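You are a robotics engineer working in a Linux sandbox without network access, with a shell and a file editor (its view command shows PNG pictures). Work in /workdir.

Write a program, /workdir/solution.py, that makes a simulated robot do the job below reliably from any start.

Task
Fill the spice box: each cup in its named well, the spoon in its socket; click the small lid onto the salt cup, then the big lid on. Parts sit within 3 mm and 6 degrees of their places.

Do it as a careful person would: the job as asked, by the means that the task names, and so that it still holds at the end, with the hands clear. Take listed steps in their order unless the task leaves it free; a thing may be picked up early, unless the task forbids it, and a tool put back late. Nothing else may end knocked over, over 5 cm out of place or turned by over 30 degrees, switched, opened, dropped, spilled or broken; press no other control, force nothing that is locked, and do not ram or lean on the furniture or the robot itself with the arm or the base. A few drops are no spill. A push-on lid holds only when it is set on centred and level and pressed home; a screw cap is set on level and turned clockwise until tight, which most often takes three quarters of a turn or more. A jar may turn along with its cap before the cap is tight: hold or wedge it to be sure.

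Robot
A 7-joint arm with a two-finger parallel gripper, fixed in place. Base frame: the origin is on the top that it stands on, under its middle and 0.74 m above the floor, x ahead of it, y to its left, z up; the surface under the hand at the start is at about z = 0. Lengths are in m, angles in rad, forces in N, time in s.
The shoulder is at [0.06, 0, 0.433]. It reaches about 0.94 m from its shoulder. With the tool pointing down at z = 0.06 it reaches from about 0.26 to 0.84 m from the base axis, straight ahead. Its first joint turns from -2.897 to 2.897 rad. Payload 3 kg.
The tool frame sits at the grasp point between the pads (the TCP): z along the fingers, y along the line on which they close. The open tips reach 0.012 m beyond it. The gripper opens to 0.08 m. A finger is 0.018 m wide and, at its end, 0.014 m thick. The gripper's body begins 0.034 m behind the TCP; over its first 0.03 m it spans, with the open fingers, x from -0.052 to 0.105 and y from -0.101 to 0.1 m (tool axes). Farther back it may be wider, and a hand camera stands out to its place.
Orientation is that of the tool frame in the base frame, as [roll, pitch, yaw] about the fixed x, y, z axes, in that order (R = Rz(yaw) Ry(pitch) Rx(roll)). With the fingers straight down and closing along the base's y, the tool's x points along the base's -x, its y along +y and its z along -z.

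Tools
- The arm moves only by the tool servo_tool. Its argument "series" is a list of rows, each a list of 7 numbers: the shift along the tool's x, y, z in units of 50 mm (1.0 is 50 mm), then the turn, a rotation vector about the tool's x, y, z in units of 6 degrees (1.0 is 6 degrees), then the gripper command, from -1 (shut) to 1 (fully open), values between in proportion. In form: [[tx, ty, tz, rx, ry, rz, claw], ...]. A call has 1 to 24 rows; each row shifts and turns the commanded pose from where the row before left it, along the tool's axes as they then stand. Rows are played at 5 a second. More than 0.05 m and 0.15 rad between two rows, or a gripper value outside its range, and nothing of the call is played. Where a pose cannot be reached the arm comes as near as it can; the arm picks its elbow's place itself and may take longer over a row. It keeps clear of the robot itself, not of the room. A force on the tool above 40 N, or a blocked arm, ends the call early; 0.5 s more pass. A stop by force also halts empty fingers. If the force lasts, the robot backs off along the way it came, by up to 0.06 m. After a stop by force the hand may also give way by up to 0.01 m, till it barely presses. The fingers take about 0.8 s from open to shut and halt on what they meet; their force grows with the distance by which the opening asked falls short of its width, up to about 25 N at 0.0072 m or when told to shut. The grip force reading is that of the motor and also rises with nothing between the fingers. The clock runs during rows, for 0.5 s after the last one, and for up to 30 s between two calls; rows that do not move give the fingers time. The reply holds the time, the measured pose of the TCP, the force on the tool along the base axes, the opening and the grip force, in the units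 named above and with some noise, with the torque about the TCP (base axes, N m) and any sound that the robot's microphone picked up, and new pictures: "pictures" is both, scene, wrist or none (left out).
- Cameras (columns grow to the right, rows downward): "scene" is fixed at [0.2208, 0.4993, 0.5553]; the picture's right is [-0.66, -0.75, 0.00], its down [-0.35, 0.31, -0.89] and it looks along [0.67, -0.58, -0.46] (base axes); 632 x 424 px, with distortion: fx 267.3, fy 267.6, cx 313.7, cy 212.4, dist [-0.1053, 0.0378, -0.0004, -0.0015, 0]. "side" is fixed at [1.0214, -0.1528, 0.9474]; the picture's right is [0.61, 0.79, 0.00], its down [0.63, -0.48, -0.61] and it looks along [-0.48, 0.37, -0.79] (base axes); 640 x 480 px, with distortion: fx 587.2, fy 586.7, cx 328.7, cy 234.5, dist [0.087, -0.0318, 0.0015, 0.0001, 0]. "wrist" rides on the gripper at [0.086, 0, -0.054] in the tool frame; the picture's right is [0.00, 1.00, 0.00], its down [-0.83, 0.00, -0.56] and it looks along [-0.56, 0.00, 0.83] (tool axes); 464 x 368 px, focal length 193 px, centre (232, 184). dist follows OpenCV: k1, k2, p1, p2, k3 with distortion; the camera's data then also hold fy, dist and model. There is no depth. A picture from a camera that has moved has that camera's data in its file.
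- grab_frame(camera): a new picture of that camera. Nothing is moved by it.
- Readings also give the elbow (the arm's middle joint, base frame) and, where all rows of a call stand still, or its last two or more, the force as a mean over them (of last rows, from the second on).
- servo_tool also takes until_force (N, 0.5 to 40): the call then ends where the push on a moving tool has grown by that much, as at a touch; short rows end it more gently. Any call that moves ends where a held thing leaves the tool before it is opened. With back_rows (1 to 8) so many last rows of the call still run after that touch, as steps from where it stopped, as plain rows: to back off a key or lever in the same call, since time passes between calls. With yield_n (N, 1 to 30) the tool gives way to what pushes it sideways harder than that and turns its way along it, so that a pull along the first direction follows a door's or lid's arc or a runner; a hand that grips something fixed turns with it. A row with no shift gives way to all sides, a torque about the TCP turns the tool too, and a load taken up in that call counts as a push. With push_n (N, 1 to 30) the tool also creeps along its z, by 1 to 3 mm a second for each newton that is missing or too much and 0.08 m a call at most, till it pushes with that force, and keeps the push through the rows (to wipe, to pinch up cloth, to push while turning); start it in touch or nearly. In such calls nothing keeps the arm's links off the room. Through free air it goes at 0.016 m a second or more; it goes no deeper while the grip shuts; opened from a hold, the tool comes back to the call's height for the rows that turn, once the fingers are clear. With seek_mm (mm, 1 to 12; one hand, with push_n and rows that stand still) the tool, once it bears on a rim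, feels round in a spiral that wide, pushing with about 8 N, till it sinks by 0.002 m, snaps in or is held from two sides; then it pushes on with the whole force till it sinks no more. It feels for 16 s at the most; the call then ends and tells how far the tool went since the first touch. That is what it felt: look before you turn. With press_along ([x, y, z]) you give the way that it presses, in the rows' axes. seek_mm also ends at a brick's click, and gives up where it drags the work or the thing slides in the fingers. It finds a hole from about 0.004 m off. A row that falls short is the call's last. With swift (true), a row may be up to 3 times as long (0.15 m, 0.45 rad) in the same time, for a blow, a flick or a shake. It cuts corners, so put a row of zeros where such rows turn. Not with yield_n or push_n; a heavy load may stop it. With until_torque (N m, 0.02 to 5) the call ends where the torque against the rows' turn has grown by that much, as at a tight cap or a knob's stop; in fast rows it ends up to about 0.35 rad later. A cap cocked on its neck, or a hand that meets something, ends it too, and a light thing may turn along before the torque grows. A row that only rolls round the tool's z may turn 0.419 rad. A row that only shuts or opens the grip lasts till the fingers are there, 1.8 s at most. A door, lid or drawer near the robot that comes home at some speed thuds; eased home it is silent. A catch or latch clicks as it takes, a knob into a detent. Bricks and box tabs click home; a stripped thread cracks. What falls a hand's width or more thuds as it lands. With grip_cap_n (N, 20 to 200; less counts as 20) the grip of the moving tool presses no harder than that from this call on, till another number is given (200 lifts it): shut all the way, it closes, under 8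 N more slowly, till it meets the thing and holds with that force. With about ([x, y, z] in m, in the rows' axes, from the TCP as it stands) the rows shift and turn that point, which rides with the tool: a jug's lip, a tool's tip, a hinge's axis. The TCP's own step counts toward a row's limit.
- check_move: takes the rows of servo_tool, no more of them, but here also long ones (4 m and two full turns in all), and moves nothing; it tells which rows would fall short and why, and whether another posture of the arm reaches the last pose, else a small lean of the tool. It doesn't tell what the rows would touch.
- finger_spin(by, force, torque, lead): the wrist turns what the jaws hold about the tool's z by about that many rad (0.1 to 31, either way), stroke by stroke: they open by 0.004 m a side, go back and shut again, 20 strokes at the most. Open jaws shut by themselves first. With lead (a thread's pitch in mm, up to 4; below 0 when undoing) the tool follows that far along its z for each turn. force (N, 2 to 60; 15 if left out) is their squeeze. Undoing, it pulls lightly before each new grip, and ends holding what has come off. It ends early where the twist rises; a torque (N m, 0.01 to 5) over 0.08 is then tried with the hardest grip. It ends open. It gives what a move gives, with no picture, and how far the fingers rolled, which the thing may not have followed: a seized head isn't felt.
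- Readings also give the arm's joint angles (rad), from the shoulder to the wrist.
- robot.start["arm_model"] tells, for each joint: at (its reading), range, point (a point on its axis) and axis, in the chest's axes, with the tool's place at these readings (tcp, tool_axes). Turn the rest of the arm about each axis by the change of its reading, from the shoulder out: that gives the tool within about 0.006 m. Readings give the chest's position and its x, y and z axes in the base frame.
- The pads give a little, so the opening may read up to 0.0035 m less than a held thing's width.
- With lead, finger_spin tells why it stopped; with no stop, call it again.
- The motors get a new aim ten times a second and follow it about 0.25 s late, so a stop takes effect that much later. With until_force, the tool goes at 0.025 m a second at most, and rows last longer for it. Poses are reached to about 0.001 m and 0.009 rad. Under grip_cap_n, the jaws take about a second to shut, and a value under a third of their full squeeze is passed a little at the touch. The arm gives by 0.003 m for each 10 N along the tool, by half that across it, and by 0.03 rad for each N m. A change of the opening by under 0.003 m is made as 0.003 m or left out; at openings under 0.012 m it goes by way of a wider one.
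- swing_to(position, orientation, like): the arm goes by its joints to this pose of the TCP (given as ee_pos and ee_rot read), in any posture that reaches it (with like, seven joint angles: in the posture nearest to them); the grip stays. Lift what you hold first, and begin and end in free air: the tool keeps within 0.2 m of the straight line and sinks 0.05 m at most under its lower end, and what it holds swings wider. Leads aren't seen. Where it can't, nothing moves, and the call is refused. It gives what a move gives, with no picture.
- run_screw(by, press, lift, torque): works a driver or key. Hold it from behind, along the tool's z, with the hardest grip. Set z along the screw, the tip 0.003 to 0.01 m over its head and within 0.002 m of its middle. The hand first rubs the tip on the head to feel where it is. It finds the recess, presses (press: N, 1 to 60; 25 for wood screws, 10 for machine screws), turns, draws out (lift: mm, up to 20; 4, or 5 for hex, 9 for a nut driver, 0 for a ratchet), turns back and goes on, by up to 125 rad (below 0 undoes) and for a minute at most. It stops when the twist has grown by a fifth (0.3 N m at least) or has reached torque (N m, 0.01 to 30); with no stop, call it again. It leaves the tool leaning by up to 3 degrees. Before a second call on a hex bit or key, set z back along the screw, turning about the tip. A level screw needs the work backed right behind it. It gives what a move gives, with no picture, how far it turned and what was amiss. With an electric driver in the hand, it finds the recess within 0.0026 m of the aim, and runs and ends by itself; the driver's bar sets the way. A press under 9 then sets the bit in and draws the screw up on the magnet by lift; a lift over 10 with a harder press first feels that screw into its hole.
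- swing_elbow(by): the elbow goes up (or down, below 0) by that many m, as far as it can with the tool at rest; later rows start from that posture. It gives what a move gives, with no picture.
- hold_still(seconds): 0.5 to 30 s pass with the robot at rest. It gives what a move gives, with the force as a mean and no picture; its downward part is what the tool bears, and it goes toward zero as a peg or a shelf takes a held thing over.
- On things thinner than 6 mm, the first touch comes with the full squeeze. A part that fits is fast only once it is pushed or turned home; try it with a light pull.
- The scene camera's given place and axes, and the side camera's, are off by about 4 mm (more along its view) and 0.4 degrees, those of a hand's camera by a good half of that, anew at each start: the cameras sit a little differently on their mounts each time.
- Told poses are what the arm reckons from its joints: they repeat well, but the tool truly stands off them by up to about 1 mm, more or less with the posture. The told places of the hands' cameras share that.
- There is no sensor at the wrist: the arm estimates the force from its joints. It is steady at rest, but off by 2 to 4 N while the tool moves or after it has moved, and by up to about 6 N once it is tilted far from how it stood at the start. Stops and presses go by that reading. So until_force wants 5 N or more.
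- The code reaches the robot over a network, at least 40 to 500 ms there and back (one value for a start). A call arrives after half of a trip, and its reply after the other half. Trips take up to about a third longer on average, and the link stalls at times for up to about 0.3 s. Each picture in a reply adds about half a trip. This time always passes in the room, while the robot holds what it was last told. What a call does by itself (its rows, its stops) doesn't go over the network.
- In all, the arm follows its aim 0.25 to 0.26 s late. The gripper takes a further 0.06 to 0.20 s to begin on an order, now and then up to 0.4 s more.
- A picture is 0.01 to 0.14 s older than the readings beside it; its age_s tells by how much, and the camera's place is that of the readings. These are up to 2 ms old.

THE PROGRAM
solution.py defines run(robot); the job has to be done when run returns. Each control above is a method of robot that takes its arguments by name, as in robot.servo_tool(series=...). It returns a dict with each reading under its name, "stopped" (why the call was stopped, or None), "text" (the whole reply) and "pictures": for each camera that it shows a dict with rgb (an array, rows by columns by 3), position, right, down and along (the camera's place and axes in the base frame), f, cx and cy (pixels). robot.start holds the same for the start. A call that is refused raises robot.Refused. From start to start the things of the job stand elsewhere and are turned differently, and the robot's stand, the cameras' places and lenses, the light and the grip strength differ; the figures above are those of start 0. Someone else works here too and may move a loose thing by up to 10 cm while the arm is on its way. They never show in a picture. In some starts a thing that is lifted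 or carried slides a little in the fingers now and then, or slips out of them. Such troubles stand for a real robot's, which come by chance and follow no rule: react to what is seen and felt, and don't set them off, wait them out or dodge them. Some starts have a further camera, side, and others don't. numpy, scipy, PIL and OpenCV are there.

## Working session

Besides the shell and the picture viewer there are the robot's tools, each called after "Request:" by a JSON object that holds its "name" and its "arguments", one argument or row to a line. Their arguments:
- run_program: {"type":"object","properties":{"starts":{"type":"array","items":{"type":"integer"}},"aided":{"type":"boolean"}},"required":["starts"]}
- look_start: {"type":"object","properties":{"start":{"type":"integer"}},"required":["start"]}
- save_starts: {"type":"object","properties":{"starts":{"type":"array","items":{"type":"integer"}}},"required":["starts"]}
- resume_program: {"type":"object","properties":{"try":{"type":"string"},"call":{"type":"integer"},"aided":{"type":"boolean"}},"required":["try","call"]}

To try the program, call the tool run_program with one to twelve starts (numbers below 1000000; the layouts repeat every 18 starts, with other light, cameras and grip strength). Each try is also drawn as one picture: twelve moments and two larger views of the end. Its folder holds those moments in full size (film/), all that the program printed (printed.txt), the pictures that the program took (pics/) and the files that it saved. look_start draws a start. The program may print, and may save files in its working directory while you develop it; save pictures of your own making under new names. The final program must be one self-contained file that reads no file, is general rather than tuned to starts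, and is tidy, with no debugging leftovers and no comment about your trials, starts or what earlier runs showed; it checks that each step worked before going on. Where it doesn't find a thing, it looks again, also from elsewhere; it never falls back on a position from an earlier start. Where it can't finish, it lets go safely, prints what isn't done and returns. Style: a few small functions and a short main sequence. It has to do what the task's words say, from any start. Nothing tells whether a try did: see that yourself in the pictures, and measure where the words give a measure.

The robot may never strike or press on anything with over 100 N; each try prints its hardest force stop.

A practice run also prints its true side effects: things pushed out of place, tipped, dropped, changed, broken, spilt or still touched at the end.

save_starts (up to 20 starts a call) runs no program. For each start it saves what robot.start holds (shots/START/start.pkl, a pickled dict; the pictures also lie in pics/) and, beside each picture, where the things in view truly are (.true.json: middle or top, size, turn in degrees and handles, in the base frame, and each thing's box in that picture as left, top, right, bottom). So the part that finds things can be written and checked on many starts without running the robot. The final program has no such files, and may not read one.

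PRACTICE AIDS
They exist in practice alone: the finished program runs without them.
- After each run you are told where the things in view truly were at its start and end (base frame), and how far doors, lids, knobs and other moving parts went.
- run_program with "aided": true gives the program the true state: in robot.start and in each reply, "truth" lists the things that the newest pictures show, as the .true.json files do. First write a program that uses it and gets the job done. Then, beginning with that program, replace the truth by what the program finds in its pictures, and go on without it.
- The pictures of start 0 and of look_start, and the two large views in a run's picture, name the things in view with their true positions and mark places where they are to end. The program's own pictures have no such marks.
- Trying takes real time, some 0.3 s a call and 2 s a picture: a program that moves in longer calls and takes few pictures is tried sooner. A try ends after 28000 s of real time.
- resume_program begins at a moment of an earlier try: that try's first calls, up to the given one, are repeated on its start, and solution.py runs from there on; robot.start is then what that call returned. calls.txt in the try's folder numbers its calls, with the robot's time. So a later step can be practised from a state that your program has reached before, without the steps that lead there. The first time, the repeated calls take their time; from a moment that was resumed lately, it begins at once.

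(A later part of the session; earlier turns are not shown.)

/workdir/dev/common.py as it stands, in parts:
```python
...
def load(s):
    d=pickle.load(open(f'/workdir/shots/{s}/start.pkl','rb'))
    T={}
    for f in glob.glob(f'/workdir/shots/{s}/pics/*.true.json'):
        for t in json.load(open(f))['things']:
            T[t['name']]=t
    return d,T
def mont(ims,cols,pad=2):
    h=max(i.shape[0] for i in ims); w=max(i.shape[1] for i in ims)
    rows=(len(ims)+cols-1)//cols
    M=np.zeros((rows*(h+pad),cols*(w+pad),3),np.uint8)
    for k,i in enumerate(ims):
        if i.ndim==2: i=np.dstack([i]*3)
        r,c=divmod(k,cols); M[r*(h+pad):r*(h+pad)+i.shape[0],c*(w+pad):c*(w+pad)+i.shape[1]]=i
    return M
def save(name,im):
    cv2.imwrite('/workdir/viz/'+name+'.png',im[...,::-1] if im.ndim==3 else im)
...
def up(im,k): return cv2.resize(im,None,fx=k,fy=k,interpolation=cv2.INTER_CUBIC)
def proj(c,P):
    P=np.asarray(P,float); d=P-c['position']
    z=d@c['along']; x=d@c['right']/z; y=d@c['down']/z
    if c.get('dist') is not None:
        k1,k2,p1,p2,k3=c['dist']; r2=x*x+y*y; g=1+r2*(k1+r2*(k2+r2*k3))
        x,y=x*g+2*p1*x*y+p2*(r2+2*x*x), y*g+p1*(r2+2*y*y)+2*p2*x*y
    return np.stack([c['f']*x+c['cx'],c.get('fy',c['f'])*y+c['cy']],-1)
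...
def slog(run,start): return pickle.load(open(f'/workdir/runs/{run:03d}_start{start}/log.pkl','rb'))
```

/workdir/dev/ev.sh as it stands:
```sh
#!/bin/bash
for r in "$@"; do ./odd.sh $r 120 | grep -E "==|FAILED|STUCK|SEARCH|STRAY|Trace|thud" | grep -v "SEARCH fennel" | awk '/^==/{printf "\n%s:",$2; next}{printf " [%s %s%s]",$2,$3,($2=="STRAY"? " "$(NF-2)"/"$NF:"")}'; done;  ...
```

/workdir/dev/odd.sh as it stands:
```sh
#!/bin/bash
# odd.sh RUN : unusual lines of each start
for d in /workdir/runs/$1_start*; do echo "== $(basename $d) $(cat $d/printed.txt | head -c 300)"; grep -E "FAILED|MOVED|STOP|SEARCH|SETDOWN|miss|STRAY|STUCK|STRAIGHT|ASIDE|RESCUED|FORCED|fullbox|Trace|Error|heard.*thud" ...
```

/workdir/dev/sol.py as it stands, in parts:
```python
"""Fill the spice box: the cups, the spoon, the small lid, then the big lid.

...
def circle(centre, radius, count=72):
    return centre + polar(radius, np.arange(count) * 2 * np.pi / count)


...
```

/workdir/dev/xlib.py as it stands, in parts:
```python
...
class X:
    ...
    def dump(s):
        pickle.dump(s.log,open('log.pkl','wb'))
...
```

```bash
cd /workdir/dev; ./ev.sh 045; cut -c1-190 ../runs/045_start400/dbg.txt | head -150
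```

```text
045_start400: [STRAY fennel 1/0] [STRAY fennel 0/0] [STRAY cumin 1/0] [STRAY lentils 0/0] [STRAY chilli 1/0] [seat FAILED] [STRAY mustard 92/90] [STRAY mustard 0/180] [SEARCH mustard] [SEARCH mustard] [SEARCH mustard] [SEARCH mustard] [STUCK the] [SEARCH mustard] [SEARCH mustard] [SEARCH mustard] [SEARCH mustard] [STUCK the] [STUCK the] [STUCK the]
045_start401: [seat FAILED]
045_start402: [STRAY salt 19/16] [STRAY salt 1/0] [STRAY chilli 89/90] [STRAY chilli 0/0] [STRAY mustard 1/0]
045_start403: [STRAY turmeric 21/21] [STRAY turmeric 1/0] [STRAY lentils 1/0] [STRAY lentils 1/0] [pick FAILED] [STRAY fennel 89/90] [STRAY fennel 0/0] [STRAY mustard 18/15] [STRAY mustard 1/0]
045_start404: [STRAY turmeric 0/0] [STRAY turmeric 1/0] [STRAY cumin 1/0] [STRAY cumin 0/0] [pick FAILED]
045_start405: [STRAY lentils 0/0] [pick FAILED] [seat FAILED] [STRAY mustard 2/0] [STRAY fennel 23/0] [STRAY fennel 0/0]
045_start406: [STRAY cumin 2/2] [STRAY cumin 1/0]
045_start407: [STRAY turmeric 1/0] [STRAY lentils 80/77] [STRAY lentils 0/0] [STRAY salt 1/0]
045_start408: [STRAY lentils 1/0] [pick FAILED]
045_start409: [SEARCH spoon] [STRAY cumin 0/0] [STRAY cumin 0/0] [STRAY chilli 1/0] [in_place FAILED]
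045_start410: [pick FAILED] [STRAY chilli 88/90] [STRAY chilli 1/0]
045_start411: [pick FAILED] [seat FAILED]
  23.9 mount [-2.24  0.04 -2.7 ] [-0.26  0.27 -0.04] err [0.  0.9]
  34.7 SURVEY {'turmeric': 87, 'mustard': 147, 'lentils': 207, 'fennel': 267, 'chilli': 327, 'cumin': 387, 'spoon': 177}
  40.2 PART fennel [ 0.2578 -0.1853  0.0474] err [-0.2 -0.3] sup 1.00
  48.3   pick ok [ 0.2578 -0.1853  0.0449] h+10 t+0 r0.271 off [-0.3  0.   2.9] gap 0.0536
  48.3   FORCED drop at row 8 of 18
  51.3   resync [0.3549 0.0055 0.1248] h+10 t-0 r0.295 [-0.2  0.3 -0.   2.9 -1.1  0.   0.7]
  73.6   stray 0.42 fennel [ 0.3545 -0.0264  0.0894] err [ 0.  1. -2.] lean 2 true 0
 107.6   stray 0.41 fennel [ 0.3548 -0.0263  0.0895] err [ 0.  0. -2.] lean 1 true 0
 107.6   STRAY fennel [ 0.3556 -0.0263  0.0909] err [ 1.  0. -1.] lean 1 true 0
 107.6   ASIDE [ 0.3556 -0.0263  0.0909] h+15 t-5 r0.297 -> [ 0.2578 -0.1853  0.0475] h+18 t-5 r0.271
 131.5   pick ok [ 0.3556 -0.0263  0.0909] h+15 t-5 r0.297 off [-1.5  0.  -2.1] gap 0.0530
 134.1   resync [ 0.2599 -0.1867  0.0891] h+18 t-5 r0.274 [-0.6  0.4 -0.2  2.9 -0.4 -0.1  0. ]
 139.7   SETDOWN [ 0.2578 -0.1853  0.0475] h+18 t-5 r0.271
 139.7   RESCUED fennel False
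 160.0   stray 0.42 fennel [ 0.2564 -0.1855  0.051 ] err [ 0. -2.  4.] lean 4 true 0
 195.6   stray 0.42 fennel [ 0.2565 -0.1836  0.0456] err [ 0. -0. -2.] lean 5 true 0
 195.6   STRAY fennel [ 0.2568 -0.1847  0.0469] err [-0.  0. -1.] lean 0 true 0
 195.6   RESCUED fennel False
 216.0 PART fennel [ 0.2568 -0.185   0.0468] err [-0.2  0. ] sup 1.00
 223.8   pick ok [ 0.2568 -0.185   0.0443] h+10 t+0 r0.270 off [0.7 0.  2. ] gap 0.0536
 228.0   resync [0.2361 0.2248 0.1061] h+11 t-0 r0.286 [ 0.9  0.3  0.   3.   0.1 -0.2 -0.2]
 229.6   box ok [0.2438 0.2901] 87.15 err [-0.2  0.1] sup 0.60
 233.8     poke ok [ 0.4 -0.1 -0.9]
 236.0   seat ok [0.2408 0.2243 0.047 ] h+11 t+0 r0.288
 238.6   box ok [0.2443 0.29  ] 87.45 err [0.3 0. ] sup 0.78
 238.6   in_place ok sup 0.97 [0.241, 0.223, 0.028] 0
 243.3 PART turmeric [0.2732 0.0699 0.0474] err [0.2 0.9] sup 1.00
 250.8   pick ok [0.2732 0.0699 0.046 ] h+4 t-10 r0.224 off [-0.3  0.   1. ] gap 0.0533
 254.8   box ok [0.2442 0.2905] 87.39 err [0.2 0.5] sup 0.86
 259.0     poke ok [ 0.2 -0.2  0.1]
 261.2   seat ok [0.2473 0.3567 0.048 ] h+15 t-10 r0.403
 263.7   box ok [0.2445 0.2908] 87.44 err [0.5 0.8] sup 0.81
 263.7   in_place ok sup 0.93 [0.247, 0.356, 0.028] 0
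 270.6 PART cumin [ 0.3636 -0.0208  0.0474] err [-0.4  0.2] sup 1.00
 278.5   pick ok [ 0.3636 -0.0208  0.0449] h-34 t+0 r0.304 off [-0.4  0.   3. ] gap 0.0533
 278.5   FORCED drop at row 9 of 15
 281.7   resync [0.3679 0.2069 0.1242] h-35 t+0 r0.371 [ 0.9  0.3 -0.2  2.7  0.6  0.1  0.2]
 288.5   box ok [0.2443 0.2905] 87.31 err [0.3 0.5] sup 0.97
 288.5   fullbox
 305.4   stray 0.44 cumin [0.3657 0.2024 0.0424] err [ 0.  1. -1.] lean 5 true 0
 340.1   stray 0.45 cumin [0.3644 0.2018 0.0419] err [-0.  2. -2.] lean 1 true 0
 340.1   STRAY cumin [0.3655 0.2008 0.0428] err [ 0.  1. -1.] lean 1 true 0
 340.1   RESCUED cumin False
 360.8 PART cumin [0.366  0.2006 0.0427] err [1.  0.6] sup 1.00
 368.8   pick ok [0.366  0.2006 0.0402] h-36 t+0 r0.366 off [0.3 0.  3.6] gap 0.0533
 371.7   box ok [0.2446 0.2903] 87.36 err [0.6 0.3] sup 0.82
 375.9     poke ok [ 0.1 -0.2 -0.9]
 378.3   seat ok [0.3035 0.3211 0.047 ] h-36 t+0 r0.403
 380.9   box ok [0.2447 0.2903] 87.42 err [0.7 0.3] sup 0.84
 380.9   in_place ok sup 0.93 [0.303, 0.32, 0.028] 0
 386.9 PART salt [ 0.3588 -0.1059  0.0474] err [-0.2  0.1] sup 1.00
 395.0   pick ok [ 0.3588 -0.1059  0.0449] h+17 t+0 r0.317 off [-1.2  0.   2.2] gap 0.0536
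 399.8   box ok [0.2442 0.2902] 87.29 err [0.2 0.2] sup 0.83
 404.0     poke ok [ 0.9 -0.2  0. ]
 406.1   seat ok [0.2447 0.2903 0.047 ] h+15 t+0 r0.344
 408.7   box ok [0.244  0.2902] 87.26 err [0.  0.2] sup 0.97
 408.7   in_place ok sup 0.93 [0.245, 0.29, 0.028] 0
 415.3 PART lentils [ 0.2677 -0.0154  0.0474] err [-0.3 -0.4] sup 1.00
 423.2   pick ok [ 0.2677 -0.0154  0.0475] h-38 t-25 r0.208 off [ 0.   0.  -0.6] gap 0.0527
 423.2   FORCED drop at row 12 of 13
 427.0   resync [0.1839 0.2596 0.1049] h-47 t-25 r0.288 [ 1.7  0.4 -0.5  2.7  1.   0.6 -0.1]
 432.8   box ok [0.2445 0.2904] 87.34 err [0.5 0.4] sup 0.87
 432.8   fullbox
 449.4   stray 0.42 lentils [0.1839 0.2607 0.0489] err [ 0. -0. -1.] lean 5 true 0
 483.8   stray 0.44 lentils [0.1855 0.2606 0.0491] err [ 1.  1. -0.] lean 3 true 0
 483.8   STRAY lentils [0.1846 0.2594 0.0491] err [ 1.  0. -0.] lean 0 true 0
 483.8   RESCUED lentils True
 504.8 PART chilli [ 0.2632 -0.1004  0.0474] err [ 0.2 -0.4] sup 1.00
 512.5   pick ok [ 0.2632 -0.1004  0.046 ] h+4 t-10 r0.227 off [-0.5  0.   1.5] gap 0.0527
 512.5   FORCED drop at row 20 of 24
 517.9   resync [0.3482 0.1608 0.1241] h+77 t-10 r0.330 [ 1.4  0.4 -0.6  2.8  0.6  0.1 -1.7]
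 524.4   box ok [0.2443 0.2905] 87.50 err [0.3 0.5] sup 0.96
 524.4   fullbox
 545.2   stray 0.39 chilli [0.3678 0.2001 0.0431] err [ 1.  2. -0.] lean 5 true 0
 578.7   stray 0.41 chilli [0.3685 0.2006 0.0409] err [-0.  0. -3.] lean 4 true 0
 578.7   STRAY chilli [0.3679 0.1993 0.0428] err [ 0. -0. -1.] lean 1 true 0
 578.7   RESCUED chilli False
 593.2 PART chilli [0.3678 0.1996 0.0428] err [-0.2  0.6] sup 1.00
 601.1   pick ok [0.3678 0.1996 0.0403] h+100 t+0 r0.367 off [-0.3  0.   1.1] gap 0.0527
 603.8   box ok [0.2448 0.29  ] 87.47 err [0.8 0. ] sup 0.73
 607.6     poke miss [-0.5  0.2  7.8]
 610.6     poke miss [-0.1 -0.1 14.1]
 613.8     poke miss [-0.3  0.2 10.4]
 617.2     poke miss [-1.1  0.1 11. ]
 620.5     poke miss [-0.2  0.3 10.6]
 623.9     poke miss [ 0.1  0.1 10.5]
 624.9   seat FAILED [0.3005 0.2547 0.047 ] h+101 t+0 r0.350
 631.8   SETDOWN [0.3678 0.1996 0.0403] h+100 t+0 r0.367
 634.9 PART chilli [0.3687 0.1995 0.0427] err [-0.3  0.5] sup 0.99
 642.7   pick ok [0.3687 0.1995 0.0402] h+100 t+0 r0.368 off [-0.2  0.   2.9] gap 0.0521
 645.2   box ok [0.2449 0.2898] 87.40 err [ 0.9 -0.2] sup 0.72
 649.5     poke ok [-0.1 -0.3 -0.8]
 651.7   seat ok [0.301  0.2541 0.047 ] h+101 t+0 r0.350
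 654.3   box ok [0.2446 0.2901] 87.34 err [0.6 0.1] sup 0.77
 654.3   in_place ok sup 0.99 [0.301, 0.253, 0.028] 0
 659.6 PART mustard [ 0.3539 -0.1905  0.0474] err [-0.1  0.5] sup 1.00
 667.6   pick ok [ 0.3539 -0.1905  0.0449] h+80 t+0 r0.350 off [-1.   0.   2.6] gap 0.0527
 667.6   FORCED drop at row 8 of 22
 670.6   resync [0.4101 0.0277 0.125 ] h+80 t+0 r0.351 [ 1.   0.4 -0.7  2.7  1.2  0.3 -2.3]
 671.6   MOVED mustard cup [0.363, -0.044, 0.031] [0.361, -0.097, 0.031]
 673.0   MOVED mustard cup [0.361, -0.097, 0.031] [0.36, -0.115, 0.031]
 693.7   stray 0.17 mustard [ 0.4014 -0.0787  0.0845] err [20. 36. 49.] lean 78 true 90
 729.4   stray 0.32 mustard [ 0.3923 -0.1153  0.0325] err [11.  1.  2.] lean 92 true 90
 729.4   STRAY mustard [ 0.3923 -0.1153  0.0325] err [11.  1.  2.] lean 92 true 90
 729.4   ASIDE [ 0.3803 -0.1148  0.038 ] h+15 t-45 r0.340 -> [ 0.3539 -0.1905  0.0405] h+18 t+25 r0.350
 770.2   pick ok [ 0.3803 -0.1148  0.038 ] h+15 t-45 r0.340 off [11.6  0.  -4.2] gap 0.0533
 776.8   MOVED mustard cup [0.353, -0.19, 0.034] [0.344, -0.189, 0.026]
 777.8   SETDOWN [ 0.3539 -0.1905  0.0405] h+18 t+25 r0.350
 777.8   RESCUED mustard False
 783.8   resync [ 0.4372 -0.2446  0.2496] h+0 t-0 r0.450 [-0.5  0.  -0.1  2.6  0.   0.5  0. ]
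 783.8   STRAIGHT [-0.5  0.  -0.1  2.6  0.   0.5  0. ]
 801.7   stray 0.39 mustard [ 0.3446 -0.1889  0.0476] err [ 0. -1.  0.] lean 4 true 180
 837.2   stray 0.38 mustard [ 0.344  -0.1889  0.0468] err [ 0. -1. -1.] lean 2 true 180
 837.2   STRAY mustard [ 0.344  -0.1891  0.0437] err [ 0. -0. -4.] lean 0 true 180
 837.2   RESCUED mustard False
 858.5   SEARCH mustard [0.3031 0.5893 0.0437]
 872.2   SEARCH mustard [0.3031 0.5834 0.0437]
 879.9   SEARCH mustard [0.3031 0.5834 0.0437]
 900.3   SEARCH mustard [-0.1371  0.7902  0.0437]
 918.2   STOP stopped in row 3: the force on the tool passed its limit at 56 N (the readings are from af [-0.1238, 0.7557, 0.2604]
 918.2   resync [-0.1238  0.7557  0.2604] h+161 t-3 r0.778 [ 1.3  1.2  1.   1.1 -0.9  1.2 -2.5]
 918.2   resync [-0.1238  0.7557  0.2604] h+161 t-3 r0.778 [ 1.3  1.2  1.   1.1 -0.9  1.2 -2.5]
 919.3   STOP stopped in row 2: the force on the tool passed its limit at 42 N (the readings are from af [-0.1193, 0.7564, 0.2603]
 919.3   resync [-0.1193  0.7564  0.2603] h+167 t-3 r0.777 [ 1.3  1.2  1.   1.1 -1.   1.2 -2.6]
 919.3   resync [-0.1193  0.7564  0.2603] h+167 t-3 r0.777 [ 1.3  1.2  1.   1.1 -1.   1.2 -2.6]
 920.3   STOP stopped in row 1: the force on the tool passed its limit at 40 N (the readings are from af [-0.1189, 0.7562, 0.2609]
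 920.3   resync [-0.1189  0.7562  0.2609] h+167 t-3 r0.777 [ 1.3  1.2  1.   1.1 -0.9  1.2 -2.6]
 920.3   resync [-0.1189  0.7562  0.2609] h+167 t-3 r0.777 [ 1.3  1.2  1.   1.1 -0.9  1.2 -2.6]
 926.8   resync [-0.0417  0.4378  0.2524] h+0 t-1 r0.449 [ 0.7  0.1  1.1  2.6 -0.1  0.6  0.1]
 930.2   resync [-0.0432  0.4379  0.2499] h+0 t-0 r0.450 [ 1.6  0.   0.2  2.6 -0.   0.5  0. ]
 930.2   STRAIGHT [ 1.6  0.   0.2  2.6 -0.   0.5  0. ]
 936.8   STOP stopped in row 3: the force on the tool passed its limit at 40 N (the readings are from af [-0.1242, 0.752, 0.2613]
 936.8   resync [-0.1242  0.752   0.2613] h+167 t+0 r0.774 [ 1.5  1.   0.5  1.  -0.5  1.2 -2.7]
 936.8   resync [-0.1242  0.752   0.2613] h+167 t+0 r0.774 [ 1.5  1.   0.5  1.  -0.5  1.2 -2.7]
 937.5   resync [-0.1234  0.7555  0.2561] h+168 t-3 r0.777 [ 1.5  1.   0.5  1.1 -0.5  1.1 -2.7]
 938.4   STOP stopped in row 1: the force on the tool passed its limit at 40 N (the readings are from af [-0.1249, 0.7567, 0.2577]
 938.4   resync [-0.1249  0.7567  0.2577] h+168 t-3 r0.779 [ 1.5  1.   0.5  1.1 -0.5  1.1 -2.7]
 938.4   resync [-0.1249  0.7567  0.2577] h+168 t-3 r0.779 [ 1.5  1.   0.5  1.1 -0.5  1.1 -2.7]
 938.4   STUCK the arm does not get to its pose
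 940.9   resync [-0.1207  0.7167  0.127 ] h+179 t-24 r0.739 [ 1.5  1.   0.3  1.6 -0.9  0.3 -2.5]
 950.3   SEARCH mustard [0.3031 0.5893 0.0437]
 965.9   SEARCH mustard [0.3031 0.5864 0.0437]
 974.0   SEARCH mustard [0.3031 0.5864 0.0437]
1002.3   SEARCH mustard [-0.2937  0.4209  0.0437]
1007.9   STOP stopped in row 23: the force on the tool passed its limit at 40 N (the readings are from a [-0.2024, 0.5165, 0.1675]
1007.9   resync [-0.2024  0.5165  0.1675] h-51 t+0 r0.579 [ 2.   0.5  0.1  2.1 -0.1  0.5  0.9]
1007.9   resync [-0.2024  0.5165  0.1675] h-51 t+0 r0.579 [ 2.   0.5  0.1  2.1 -0.1  0.5  0.9]
1008.9   STOP stopped in row 3: the force on the tool passed its limit at 49 N (the readings are from af [-0.2038, 0.5142, 0.1669]
1008.9   resync [-0.2038  0.5142  0.1669] h-52 t-1 r0.578 [ 1.9  0.5  0.1  2.1 -0.1  0.5  0.9]
1008.9   resync [-0.2038  0.5142  0.1669] h-52 t-1 r0.578 [ 1.9  0.5  0.1  2.1 -0.1  0.5  0.9]
```

View /workdir/runs/045_start400/film.png

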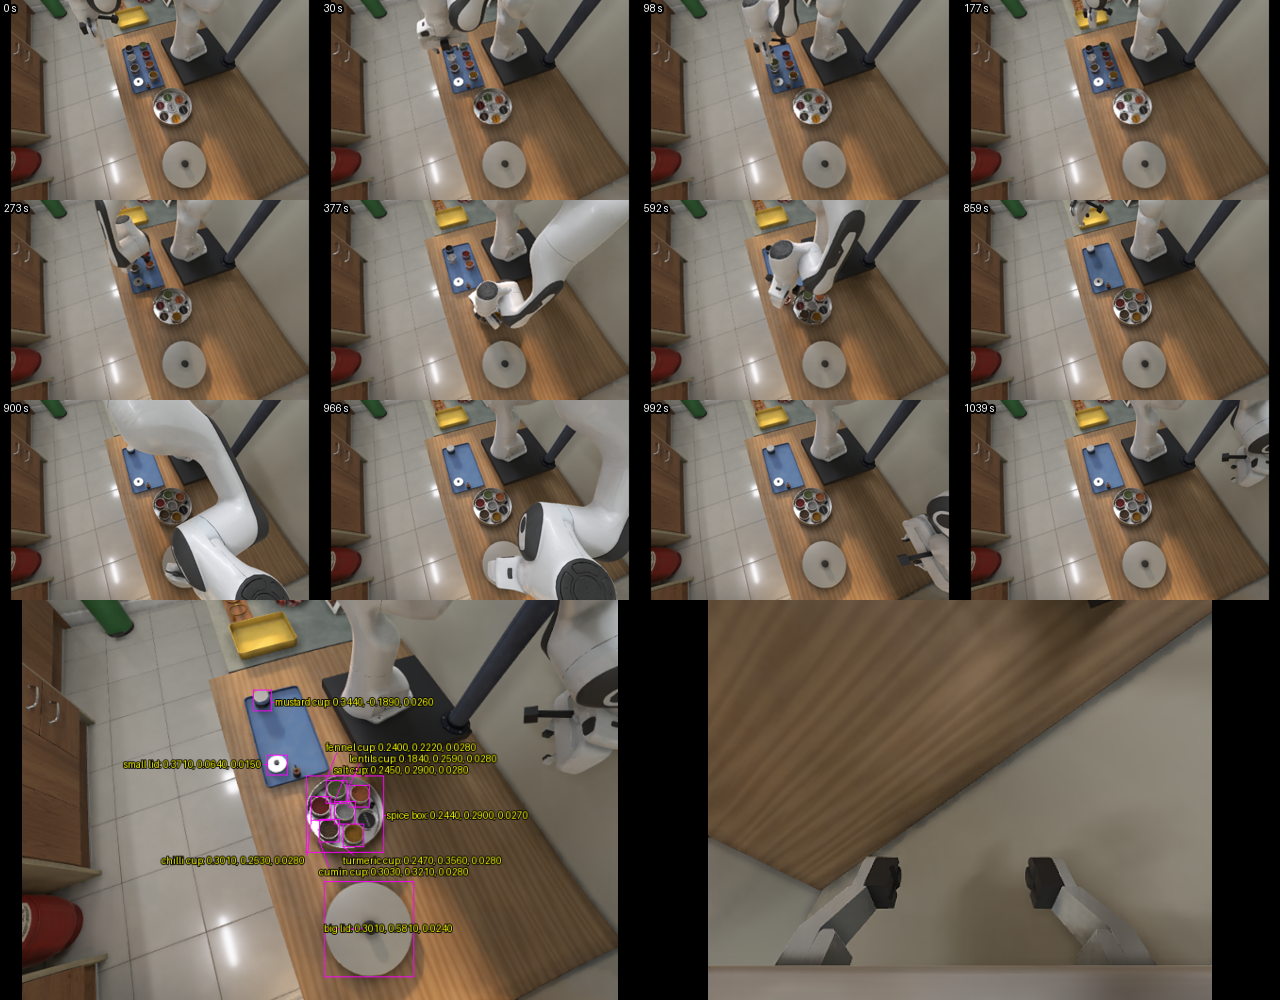

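```bash
cd /workdir/dev; cut -c1-170 ../runs/045_start400/dbg.txt | sed -n '150,230p' | grep -v resync; cat common.py; python3 - <<'E'
import pickle
L=pickle.load(open('/workdir/runs/045_start400/log.pkl','rb'))
for e in L:
    if e.get('pictures') and 680<e['t']<905: print(e['n'],round(e['t']),e['tag'],list(e['pictures']),e['ee_pos'])
E
```

```text
1009.9   STOP stopped in row 3: the force on the tool passed its limit at 42 N (the readings are from af [-0.2043, 0.5121, 0.1646]
1012.5   STRAIGHT [ 1.7  0.   0.3  2.6 -0.   0.5  0. ]
1014.8   STOP stopped in row 6: the force on the tool passed its limit at 64 N (the readings are from af [-0.1999, 0.4276, 0.2069]
1015.6   STOP stopped in row 2: the force on the tool passed its limit at 40 N (the readings are from af [-0.1984, 0.4296, 0.2048]
1016.5   STOP stopped in row 2: the force on the tool passed its limit at 40 N (the readings are from af [-0.2, 0.4308, 0.2019]
1016.5   STUCK the arm does not get to its pose
1018.4   STOP stopped in row 4: the force on the tool passed its limit at 40 N (the readings are from af [-0.2029, 0.4365, 0.1991]
1019.5   STOP stopped in row 3: the force on the tool passed its limit at 40 N (the readings are from af [-0.207, 0.439, 0.1977]
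1020.5   STOP stopped in row 3: the force on the tool passed its limit at 40 N (the readings are from af [-0.2105, 0.4387, 0.1944]
1022.1   STOP stopped in row 2: the force on the tool passed its limit at 40 N (the readings are from af [-0.2089, 0.4389, 0.1948]
1023.3   STRAIGHT [ 0.7  0.2  1.3  2.6 -0.4  0.6  0.3]
1025.7   STOP stopped in row 9: the force on the tool passed its limit at 40 N (the readings are from af [-0.2454, 0.4012, 0.1991]
1026.8   STOP stopped in row 3: the force on the tool passed its limit at 40 N (the readings are from af [-0.248, 0.4057, 0.1946]
1027.7   STOP stopped in row 2: the force on the tool passed its limit at 40 N (the readings are from af [-0.2479, 0.4087, 0.1934]
1027.7   STUCK the arm does not get to its pose
1029.5   STOP stopped in row 4: the force on the tool passed its limit at 43 N (the readings are from af [-0.2513, 0.4139, 0.1903]
1030.4   STOP stopped in row 2: the force on the tool passed its limit at 46 N (the readings are from af [-0.2515, 0.4164, 0.1878]
1031.3   STOP stopped in row 2: the force on the tool passed its limit at 40 N (the readings are from af [-0.2513, 0.4191, 0.1866]
1034.6   STRAIGHT [ 0.7  0.5  1.4  2.5 -0.8  0.7  0.5]
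1035.9   STOP stopped in row 4: the force on the tool passed its limit at 40 N (the readings are from af [-0.2163, 0.3661, 0.2419]
1036.8   STOP stopped in row 2: the force on the tool passed its limit at 40 N (the readings are from af [-0.2185, 0.3677, 0.2403]
1037.8   STOP stopped in row 2: the force on the tool passed its limit at 40 N (the readings are from af [-0.2241, 0.3717, 0.235]
1037.8   STUCK the arm does not get to its pose
import pickle,json,os,glob
import numpy as np, cv2
def load(s):
    d=pickle.load(open(f'/workdir/shots/{s}/start.pkl','rb'))
    T={}
    for f in glob.glob(f'/workdir/shots/{s}/pics/*.true.json'):
        for t in json.load(open(f))['things']:
            T[t['name']]=t
    return d,T
def mont(ims,cols,pad=2):
    h=max(i.shape[0] for i in ims); w=max(i.shape[1] for i in ims)
    rows=(len(ims)+cols-1)//cols
    M=np.zeros((rows*(h+pad),cols*(w+pad),3),np.uint8)
    for k,i in enumerate(ims):
        if i.ndim==2: i=np.dstack([i]*3)
        r,c=divmod(k,cols); M[r*(h+pad):r*(h+pad)+i.shape[0],c*(w+pad):c*(w+pad)+i.shape[1]]=i
    return M
def save(name,im):
    cv2.imwrite('/workdir/viz/'+name+'.png',im[...,::-1] if im.ndim==3 else im)
def rlog(run): return pickle.load(open(glob.glob(f'/workdir/runs/{run:03d}_*/log.pkl')[0],'rb'))
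def up(im,k): return cv2.resize(im,None,fx=k,fy=k,interpolation=cv2.INTER_CUBIC)
def proj(c,P):
    P=np.asarray(P,float); d=P-c['position']
    z=d@c['along']; x=d@c['right']/z; y=d@c['down']/z
    if c.get('dist') is not None:
        k1,k2,p1,p2,k3=c['dist']; r2=x*x+y*y; g=1+r2*(k1+r2*(k2+r2*k3))
        x,y=x*g+2*p1*x*y+p2*(r2+2*x*x), y*g+p1*(r2+2*y*y)+2*p2*x*y
    return np.stack([c['f']*x+c['cx'],c.get('fy',c['f'])*y+c['cy']],-1)
def ray(c,u,v):
    p=np.array([[[u,v]]],float)
    K=np.array([[c['f'],0,c['cx']],[0,c.get('fy',c['f']),c['cy']],[0,0,1]])
    x,y=cv2.undistortPoints(p,K,np.array(c.get('dist',np.zeros(5)),float))[0,0]
    d=x*c['right']+y*c['down']+c['along']; return d/np.linalg.norm(d)
def onz(c,u,v,z):
    d=ray(c,u,v); return c['position']+d*(z-c['position'][2])/d[2]
def tri(obs):
    A=np.zeros((3,3));b=np.zeros(3)
    for c,u,v in obs:
        d=ray(c,u,v);M=np.eye(3)-np.outer(d,d);A+=M;b+=M@c['position']
    return np.linalg.solve(A,b)
def top(c,cen,z,half,res):
    g=np.arange(-half,half,res); X,Y=np.meshgrid(cen[0]+g,cen[1]-g)
    uv=proj(c,np.dstack([X,Y,np.full_like(X,z)])).astype(np.float32)
    return cv2.remap(c['rgb'],uv[...,0],uv[...,1],cv2.INTER_CUBIC)
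def circ(cen,r,z,n=90):
    a=np.linspace(0,2*np.pi,n,endpoint=False); return np.stack([cen[0]+r*np.cos(a),cen[1]+r*np.sin(a),np.full(n,z)],-1)
def samp(im,uv):
    from scipy.ndimage import map_coordinates as mc
    if im.ndim==2: return mc(im.astype(float),[uv[...,1],uv[...,0]],order=1,mode='nearest')
    return np.stack([samp(im[...,k],uv) for k in range(im.shape[2])],-1)
np.set_printoptions(precision=4,suppress=True,linewidth=200)
def slog(run,start): return pickle.load(open(f'/workdir/runs/{run:03d}_start{start}/log.pkl','rb'))Traceback (most recent call last):
  File "<stdin>", line 4, in <module>
KeyError: 't'
```

```bash
cd /workdir/dev; cat > t50.py <<'E'
from common import *
L=slog(45,400); t=0; ims=[]
for e in L:
    t=e.get('t',t)
    if e.get('pictures') and 680<t<905: print(e['n'],round(t),e['tag'],list(e['pictures']),e.get('ee_pos'))
    if e.get('pictures') and 'locate' in e['tag'] and 680<t<840:
        c=e['pictures']['wrist']; p=np.array(e['truth']['mustard cup']['centre']); u,v=proj(c,p)
        im=cv2.getRectSubPix(c['rgb'],(90,90),(float(u),float(v))); ims.append(up(im,3))
save('a',mont(ims,4))
E
python3 t50.py
```

```text
271 680 rescue mustard/locate mustard ['wrist'] [0.4099, 0.0278, 0.2312]
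273 685 rescue mustard/locate mustard ['wrist'] [0.4104, 0.0278, 0.2314]
275 689 rescue mustard/locate mustard ['wrist'] [0.4099, 0.0281, 0.2312]
277 694 rescue mustard/locate mustard ['wrist'] [0.4105, 0.0279, 0.2316]
280 716 rescue mustard/locate mustard ['wrist'] [0.3785, -0.1038, 0.16]
282 720 rescue mustard/locate mustard ['wrist'] [0.4061, -0.085, 0.16]
284 725 rescue mustard/locate mustard ['wrist'] [0.3861, -0.0547, 0.1602]
286 729 rescue mustard/locate mustard ['wrist'] [0.3611, -0.0739, 0.1603]
299 788 rescue mustard/locate mustard ['wrist'] [0.3549, -0.1912, 0.2317]
301 793 rescue mustard/locate mustard ['wrist'] [0.3545, -0.1908, 0.2314]
303 797 rescue mustard/locate mustard ['wrist'] [0.354, -0.1905, 0.2314]
305 802 rescue mustard/locate mustard ['wrist'] [0.3544, -0.1905, 0.2313]
308 824 rescue mustard/locate mustard ['wrist'] [0.3333, -0.2123, 0.161]
310 828 rescue mustard/locate mustard ['wrist'] [0.3654, -0.2042, 0.1613]
312 833 rescue mustard/locate mustard ['wrist'] [0.3569, -0.1693, 0.1614]
314 837 rescue mustard/locate mustard ['wrist'] [0.325, -0.1768, 0.1614]
316 854 measure_part mustard ['wrist'] [0.3657, -0.1676, 0.1497]
318 858 measure_part mustard/search mustard ['wrist'] [0.334, -0.1826, 0.2586]
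319 858 measure_part mustard/search mustard ['scene'] None
320 858 measure_part mustard/search mustard ['side'] None
323 869 measure_part mustard ['wrist'] [0.324, 0.6107, 0.152]
325 872 measure_part mustard/search mustard ['wrist'] [0.2981, 0.5763, 0.261]
326 872 measure_part mustard/search mustard ['scene'] None
327 872 measure_part mustard/search mustard ['side'] None
329 876 measure_part mustard ['wrist'] [0.2855, 0.6063, 0.1523]
331 880 measure_part mustard/search mustard ['wrist'] [0.2986, 0.5708, 0.261]
332 880 measure_part mustard/search mustard ['scene'] None
333 880 measure_part mustard/search mustard ['side'] None
335 886 measure_part mustard ['wrist'] [0.2779, 0.5697, 0.1514]
337 892 measure_part mustard/search mustard ['wrist'] [0.2983, 0.5704, 0.2611]
338 892 measure_part mustard/search mustard ['scene'] None
339 892 measure_part mustard/search mustard ['side'] None
342 900 measure_part mustard/search mustard ['wrist'] [0.3104, 0.5931, 0.261]
343 900 measure_part mustard/search mustard ['scene'] None
344 900 measure_part mustard/search mustard ['side'] None
```

View /workdir/viz/a.png

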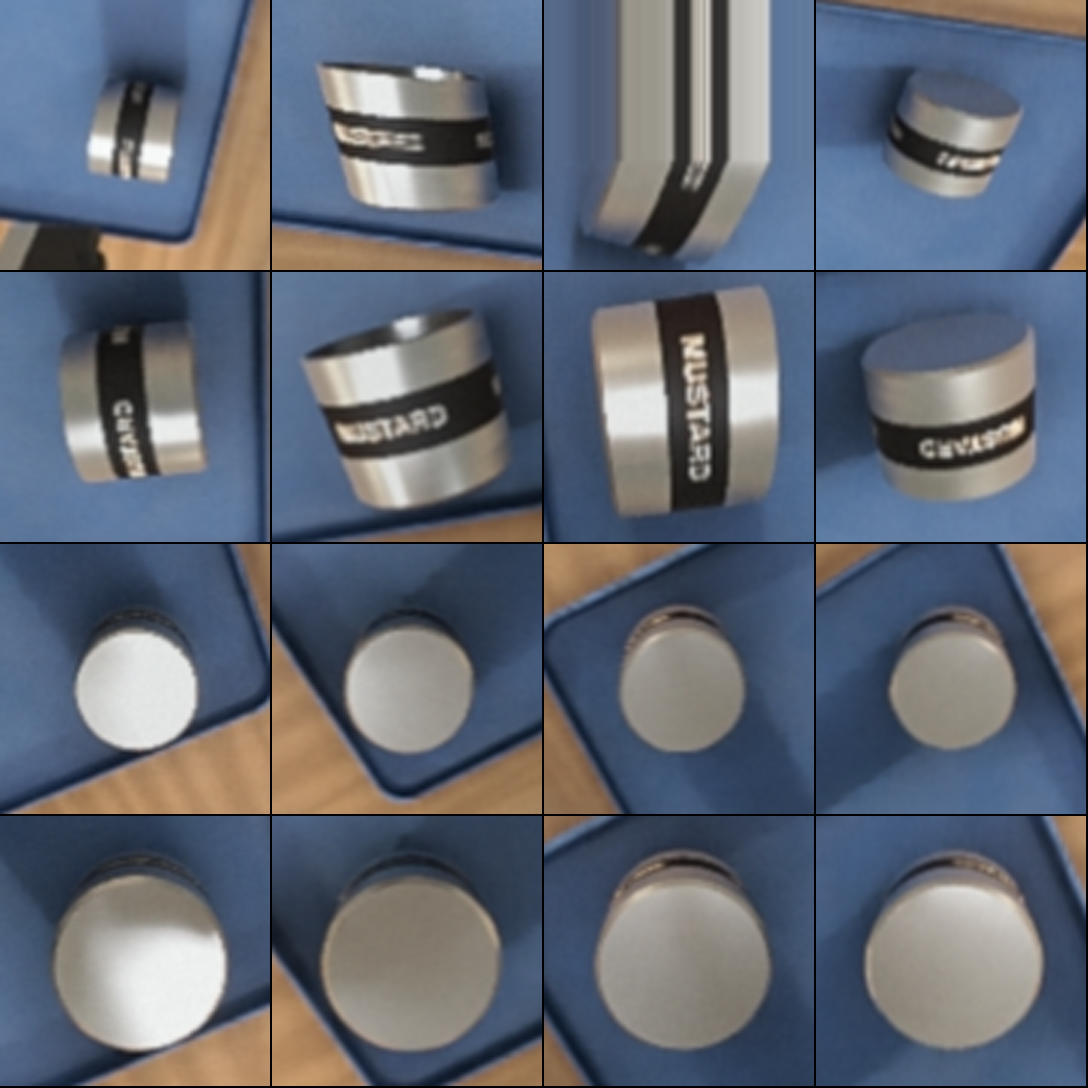

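```bash
cd /workdir/dev; grep -n "STOP" ../runs/045_start408/dbg.txt | cut -c1-170; grep -B4 -A4 "STOP" ../runs/045_start408/dbg.txt | cut -c1-150; cat > t51.py <<'E'
from common import *
ims=[]
for s in range(18):
    d,T=load(s); c=d['pictures']['scene']
    xs=[t['centre'][0] for n,t in T.items() if 'cup' in n or 'lid' in n or 'box' in n]
    print(s,'cam',np.round(c['position'],2),'side',np.round(d['pictures']['side']['position'],2) if 'side' in d['pictures'] else None,'minx %.2f'%min(xs),'box',T['spice box']['centre'][:2],'lid',T.get('big lid',{}).get('centre',[0,0])[:2],'ee',d['ee_pos'])
    im=c['rgb'].copy()
    for x,col in ((-0.1,(255,0,0)),(-0.25,(255,255,0))):
        P=np.array([[x,y,0] for y in np.linspace(-0.9,0.9,120)]); z=(P-c['position'])@c['along']; P=P[z>0.2]
        for u,v in proj(c,P):
            if abs(u)<2000 and abs(v)<2000: cv2.circle(im,(int(u),int(v)),2,col,-1)
    im=cv2.resize(im,(420,290)); cv2.putText(im,str(s),(5,25),0,0.9,(0,255,0),2); ims.append(im)
save('a',mont(ims,4))
E
python3 t51.py
```

```text
82: 472.9   STOP stopped in row 4: the force on the tool passed its limit at 40 N (the readings are from af [0.3173, 0.2796, 0.0813]
 441.3   fullbox
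 450.1 PART big lid [0.0236 0.311  0.02  ] err [0.6 1. ] sup 1.00
 459.8   pick ok [0.0236 0.311  0.043 ] h+145 t+0 r0.313 off [ -0.2   0.  -21.8] gap 0.0314
 471.1   heard snap
 472.9   STOP stopped in row 4: the force on the tool passed its limit at 40 N (the readings are from af [0.3173, 0.2796, 0.0813]
 472.9   resync [0.3173 0.2796 0.0813] h+19 t+0 r0.380 [ 0.9  0.5  0.   2.7  0.5 -0.  -0.7]
 472.9     poke ok [ 0.3  1.5 -4.5]
 475.4   seat ok [0.3169 0.2779 0.087 ] h+19 t+0 r0.378
 478.4   in_place ok sup 1.00 [0.317, 0.279, 0.068] 0
0 cam [0.22 0.5  0.56] side [ 1.02 -0.15  0.95] minx 0.24 box [0.553, 0.28] lid [0.813, 0.408] ee [0.4564, 0.3103, 0.3319]
1 cam [0.22 0.65 0.71] side [0.86 0.42 0.85] minx 0.27 box [0.28, 0.496] lid [0.276, 0.784] ee [-0.0357, 0.5183, 0.28]
2 cam [0.4  0.65 0.72] side [ 1.17 -0.1   0.86] minx 0.21 box [0.531, 0.302] lid [0.744, 0.467] ee [0.4257, -0.1612, 0.2631]
3 cam [0.4  0.5  0.71] side [ 1.14 -0.28  0.69] minx 0.17 box [0.35, 0.04] lid [0.165, 0.271] ee [0.3089, -0.3734, 0.3422]
4 cam [0.05 0.65 0.71] side [ 1.25 -0.18  0.91] minx 0.24 box [0.244, 0.29] lid [0.301, 0.581] ee [0.4853, -0.0025, 0.2913]
5 cam [0.05 0.5  0.55] side [ 0.44 -0.3   0.79] minx 0.25 box [0.254, 0.505] lid [0.285, 0.781] ee [0.3885, 0.3917, 0.2991]
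6 cam [ 0.22 -0.65  0.72] side [ 0.99 -1.23  1.02] minx 0.21 box [0.548, 0.282] lid [0.782, 0.448] ee [0.514, 0.2221, 0.3036]
7 cam [ 0.4  -0.5   0.55] side [-0.44 -0.64  1.11] minx 0.01 box [0.505, -0.258] lid [0.77, -0.272] ee [0.5274, -0.1804, 0.2947]
8 cam [0.4  0.5  0.71] side [-0.15 -0.82  0.87] minx 0.21 box [0.563, 0.141] lid [0.73, 0.324] ee [0.5431, -0.058, 0.244]
9 cam [0.22 0.5  0.56] side [ 0.75 -0.43  0.89] minx 0.18 box [0.541, 0.244] lid [0.728, 0.422] ee [0.4556, 0.1385, 0.289]
10 cam [ 0.05 -0.65  0.72] side [-0.14 -0.94  1.43] minx 0.21 box [0.557, 0.141] lid [0.795, 0.31] ee [0.5047, -0.2427, 0.2468]
11 cam [ 0.22 -0.65  0.72] side [ 0.97 -0.19  0.89] minx 0.21 box [0.523, 0.313] lid [0.734, 0.476] ee [0.3871, 0.2919, 0.2712]
12 cam [0.4  0.5  0.55] side [0.85 0.85 0.74] minx 0.02 box [0.316, 0.278] lid [0.023, 0.31] ee [0.4842, -0.0254, 0.2744]
13 cam [0.22 0.65 0.56] side [0.16 1.17 1.1 ] minx 0.06 box [0.334, 0.306] lid [0.06, 0.293] ee [0.4156, 0.3191, 0.2716]
14 cam [ 0.4  -0.65  0.55] side [ 0.83 -0.87  0.82] minx 0.10 box [0.558, -0.258] lid [0.852, -0.262] ee [0.2309, -0.3734, 0.2812]
15 cam [0.05 0.5  0.55] side [ 0.92 -0.02  0.72] minx 0.26 box [0.26, 0.492] lid [0.289, 0.76] ee [0.3066, 0.427, 0.3491]
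16 cam [0.22 0.5  0.56] side [ 1.15 -0.48  1.11] minx 0.20 box [0.544, 0.225] lid [0.753, 0.406] ee [0.448, -0.0678, 0.3368]
17 cam [ 0.4  -0.5   0.71] side [-0.5  -1.1   0.68] minx -0.13 box [0.257, -0.519] lid [0.424, -0.734] ee [-0.135, -0.5421, 0.3014]
```

View /workdir/viz/a.png

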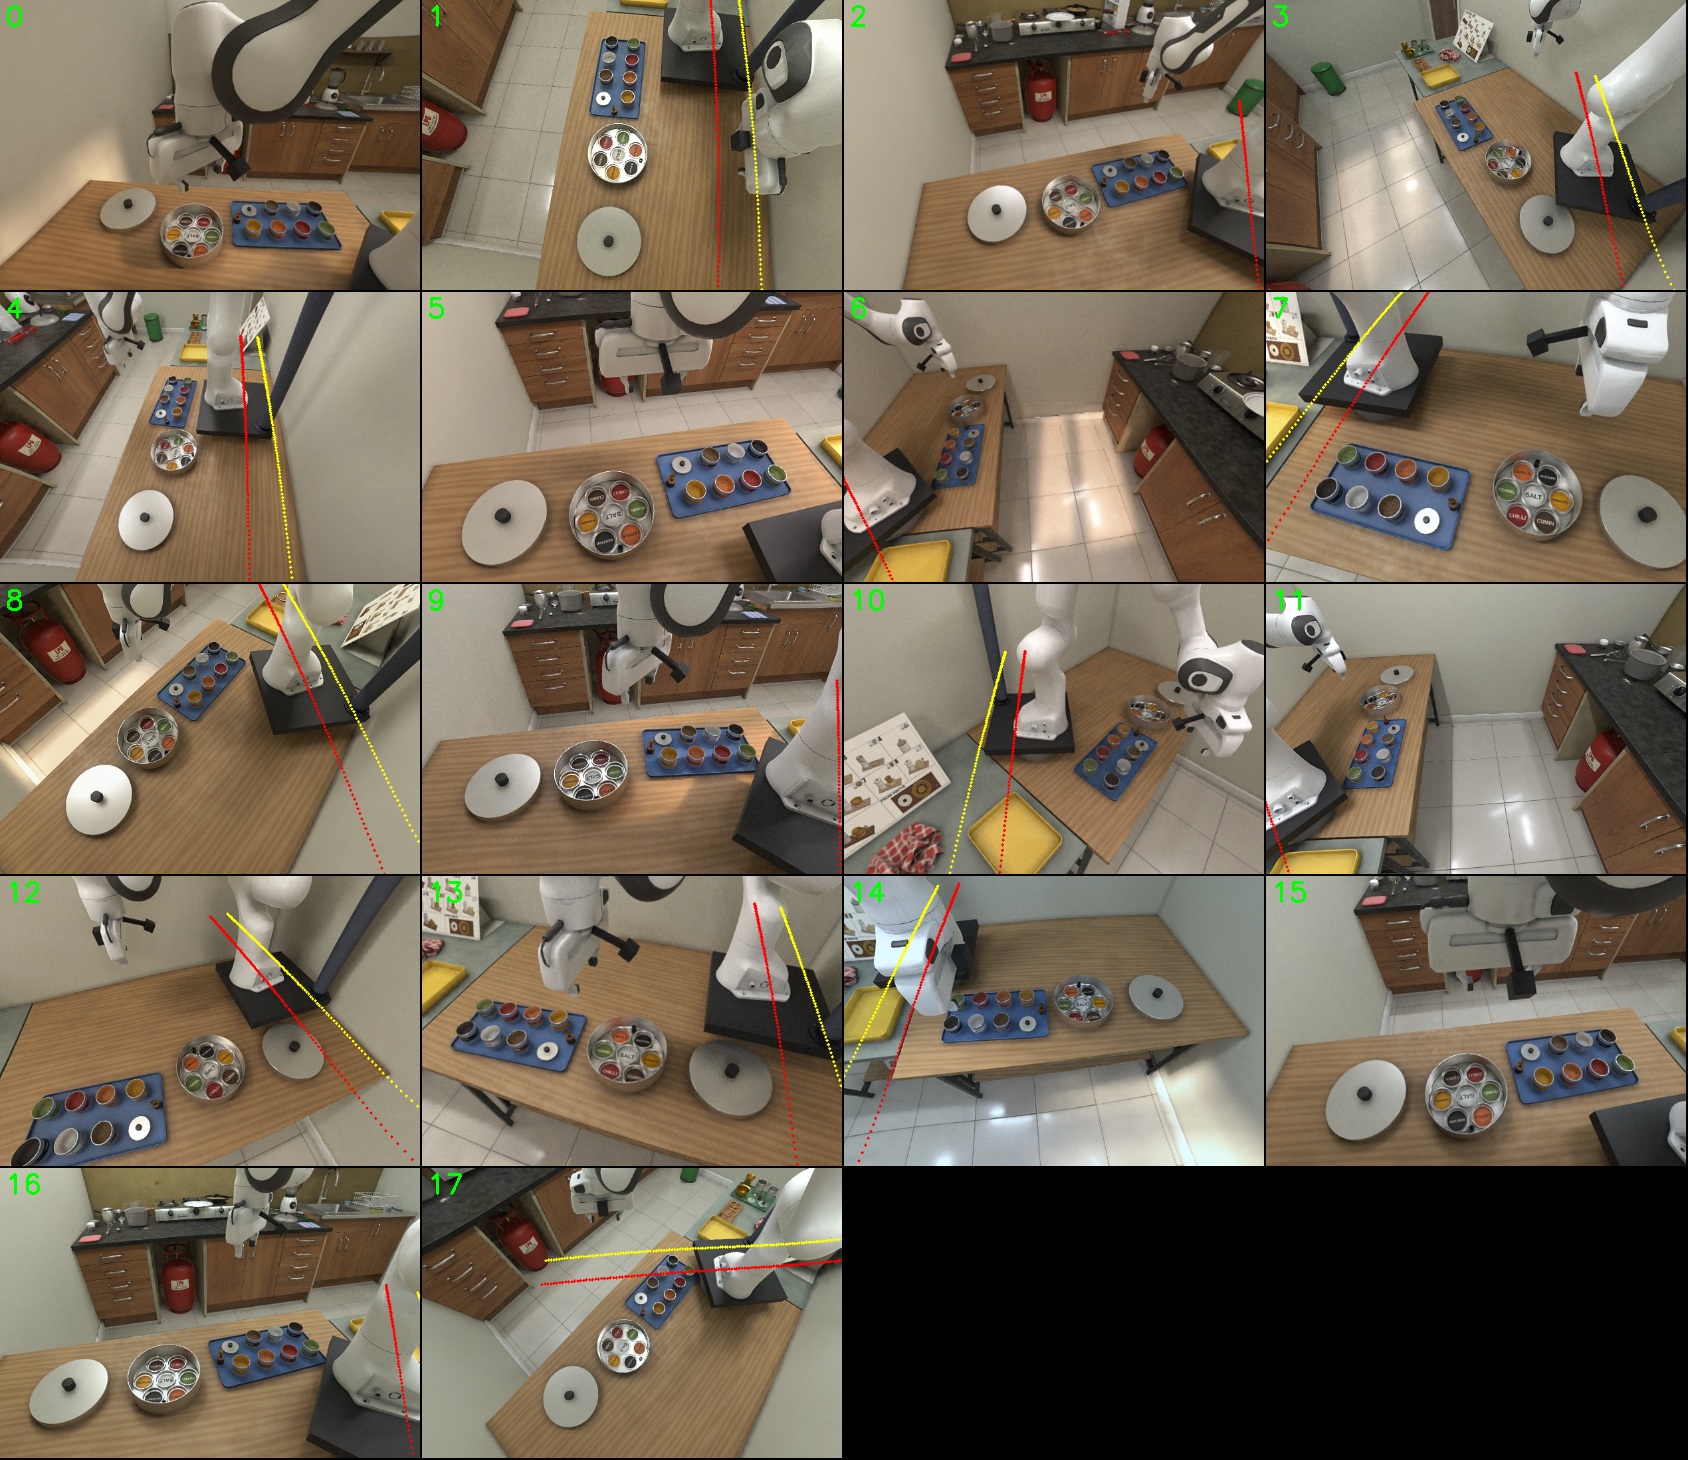

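```bash
cd /workdir/dev; cat > t52.py <<'E'
from common import *
import collections
sets=[]
for f in sorted(glob.glob('/workdir/runs/*/log.pkl')):
    if int(f.split('/')[-2][:3])<20: continue
    try: L=pickle.load(open(f,'rb'))
    except Exception: continue
    cur=[]
    for e in L:
        if e.get('pictures') and 'wrist' in e['pictures'] and 'locate' in e['tag'].split('/')[-1] and e.get('truth'):
            cur.append(e)
            if len(cur)==8:
                name=e['tag'].split('locate ')[-1]
                t=e['truth'].get(name+' cup')
                if t: sets.append(dict(run=f.split('/')[-2],n=e['n'],name=name,truth=t,pics=[c['pictures']['wrist'] for c in cur],mount=e['mount'],where=e['where'],placed=e['placed']))
                cur=[]
        elif 'locate' not in e['tag']: cur=[]
pickle.dump(sets,open('ends.pkl','wb'))
print(len(sets),sets[0]['truth'])
print(collections.Counter((s['name'],'up' if s['truth'].get('tilt',0)<45 else 'side' if s['truth']['tilt']<135 else 'down') for s in sets))
ims=[]
for s in [s for s in sets if s['name']=='salt' and s['truth'].get('tilt',0)<5][:4]+[s for s in sets if s['truth'].get('tilt',0)>135][:4]+[s for s in sets if s['name']=='salt' and 45<s['truth'].get('tilt',0)<135][:4]:
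    for c in s['pics'][4:]:
        u,v=proj(c,np.array(s['truth']['centre'])); ims.append(up(cv2.getRectSubPix(c['rgb'],(84,84),(float(u),float(v))),2))
save('a',mont(ims,8))
E
python3 t52.py
```

```text
191 {'name': 'cumin cup', 'centre': [-0.01, -0.362, 0.026], 'size': [0.054, 0.054, 0.044], 'yaw': -41.0, 'tilt': 0, 'foot_top_z': [0.004, 0.048]}
Counter({('turmeric', 'up'): 40, ('mustard', 'up'): 28, ('fennel', 'up'): 25, ('cumin', 'up'): 19, ('lentils', 'up'): 18, ('chilli', 'side'): 17, ('fennel', 'side'): 15, ('salt', 'up'): 12, ('chilli', 'up'): 10, ('lentils', 'side'): 4, ('salt', 'side'): 1, ('mustard', 'side'): 1, ('mustard', 'down'): 1})
```

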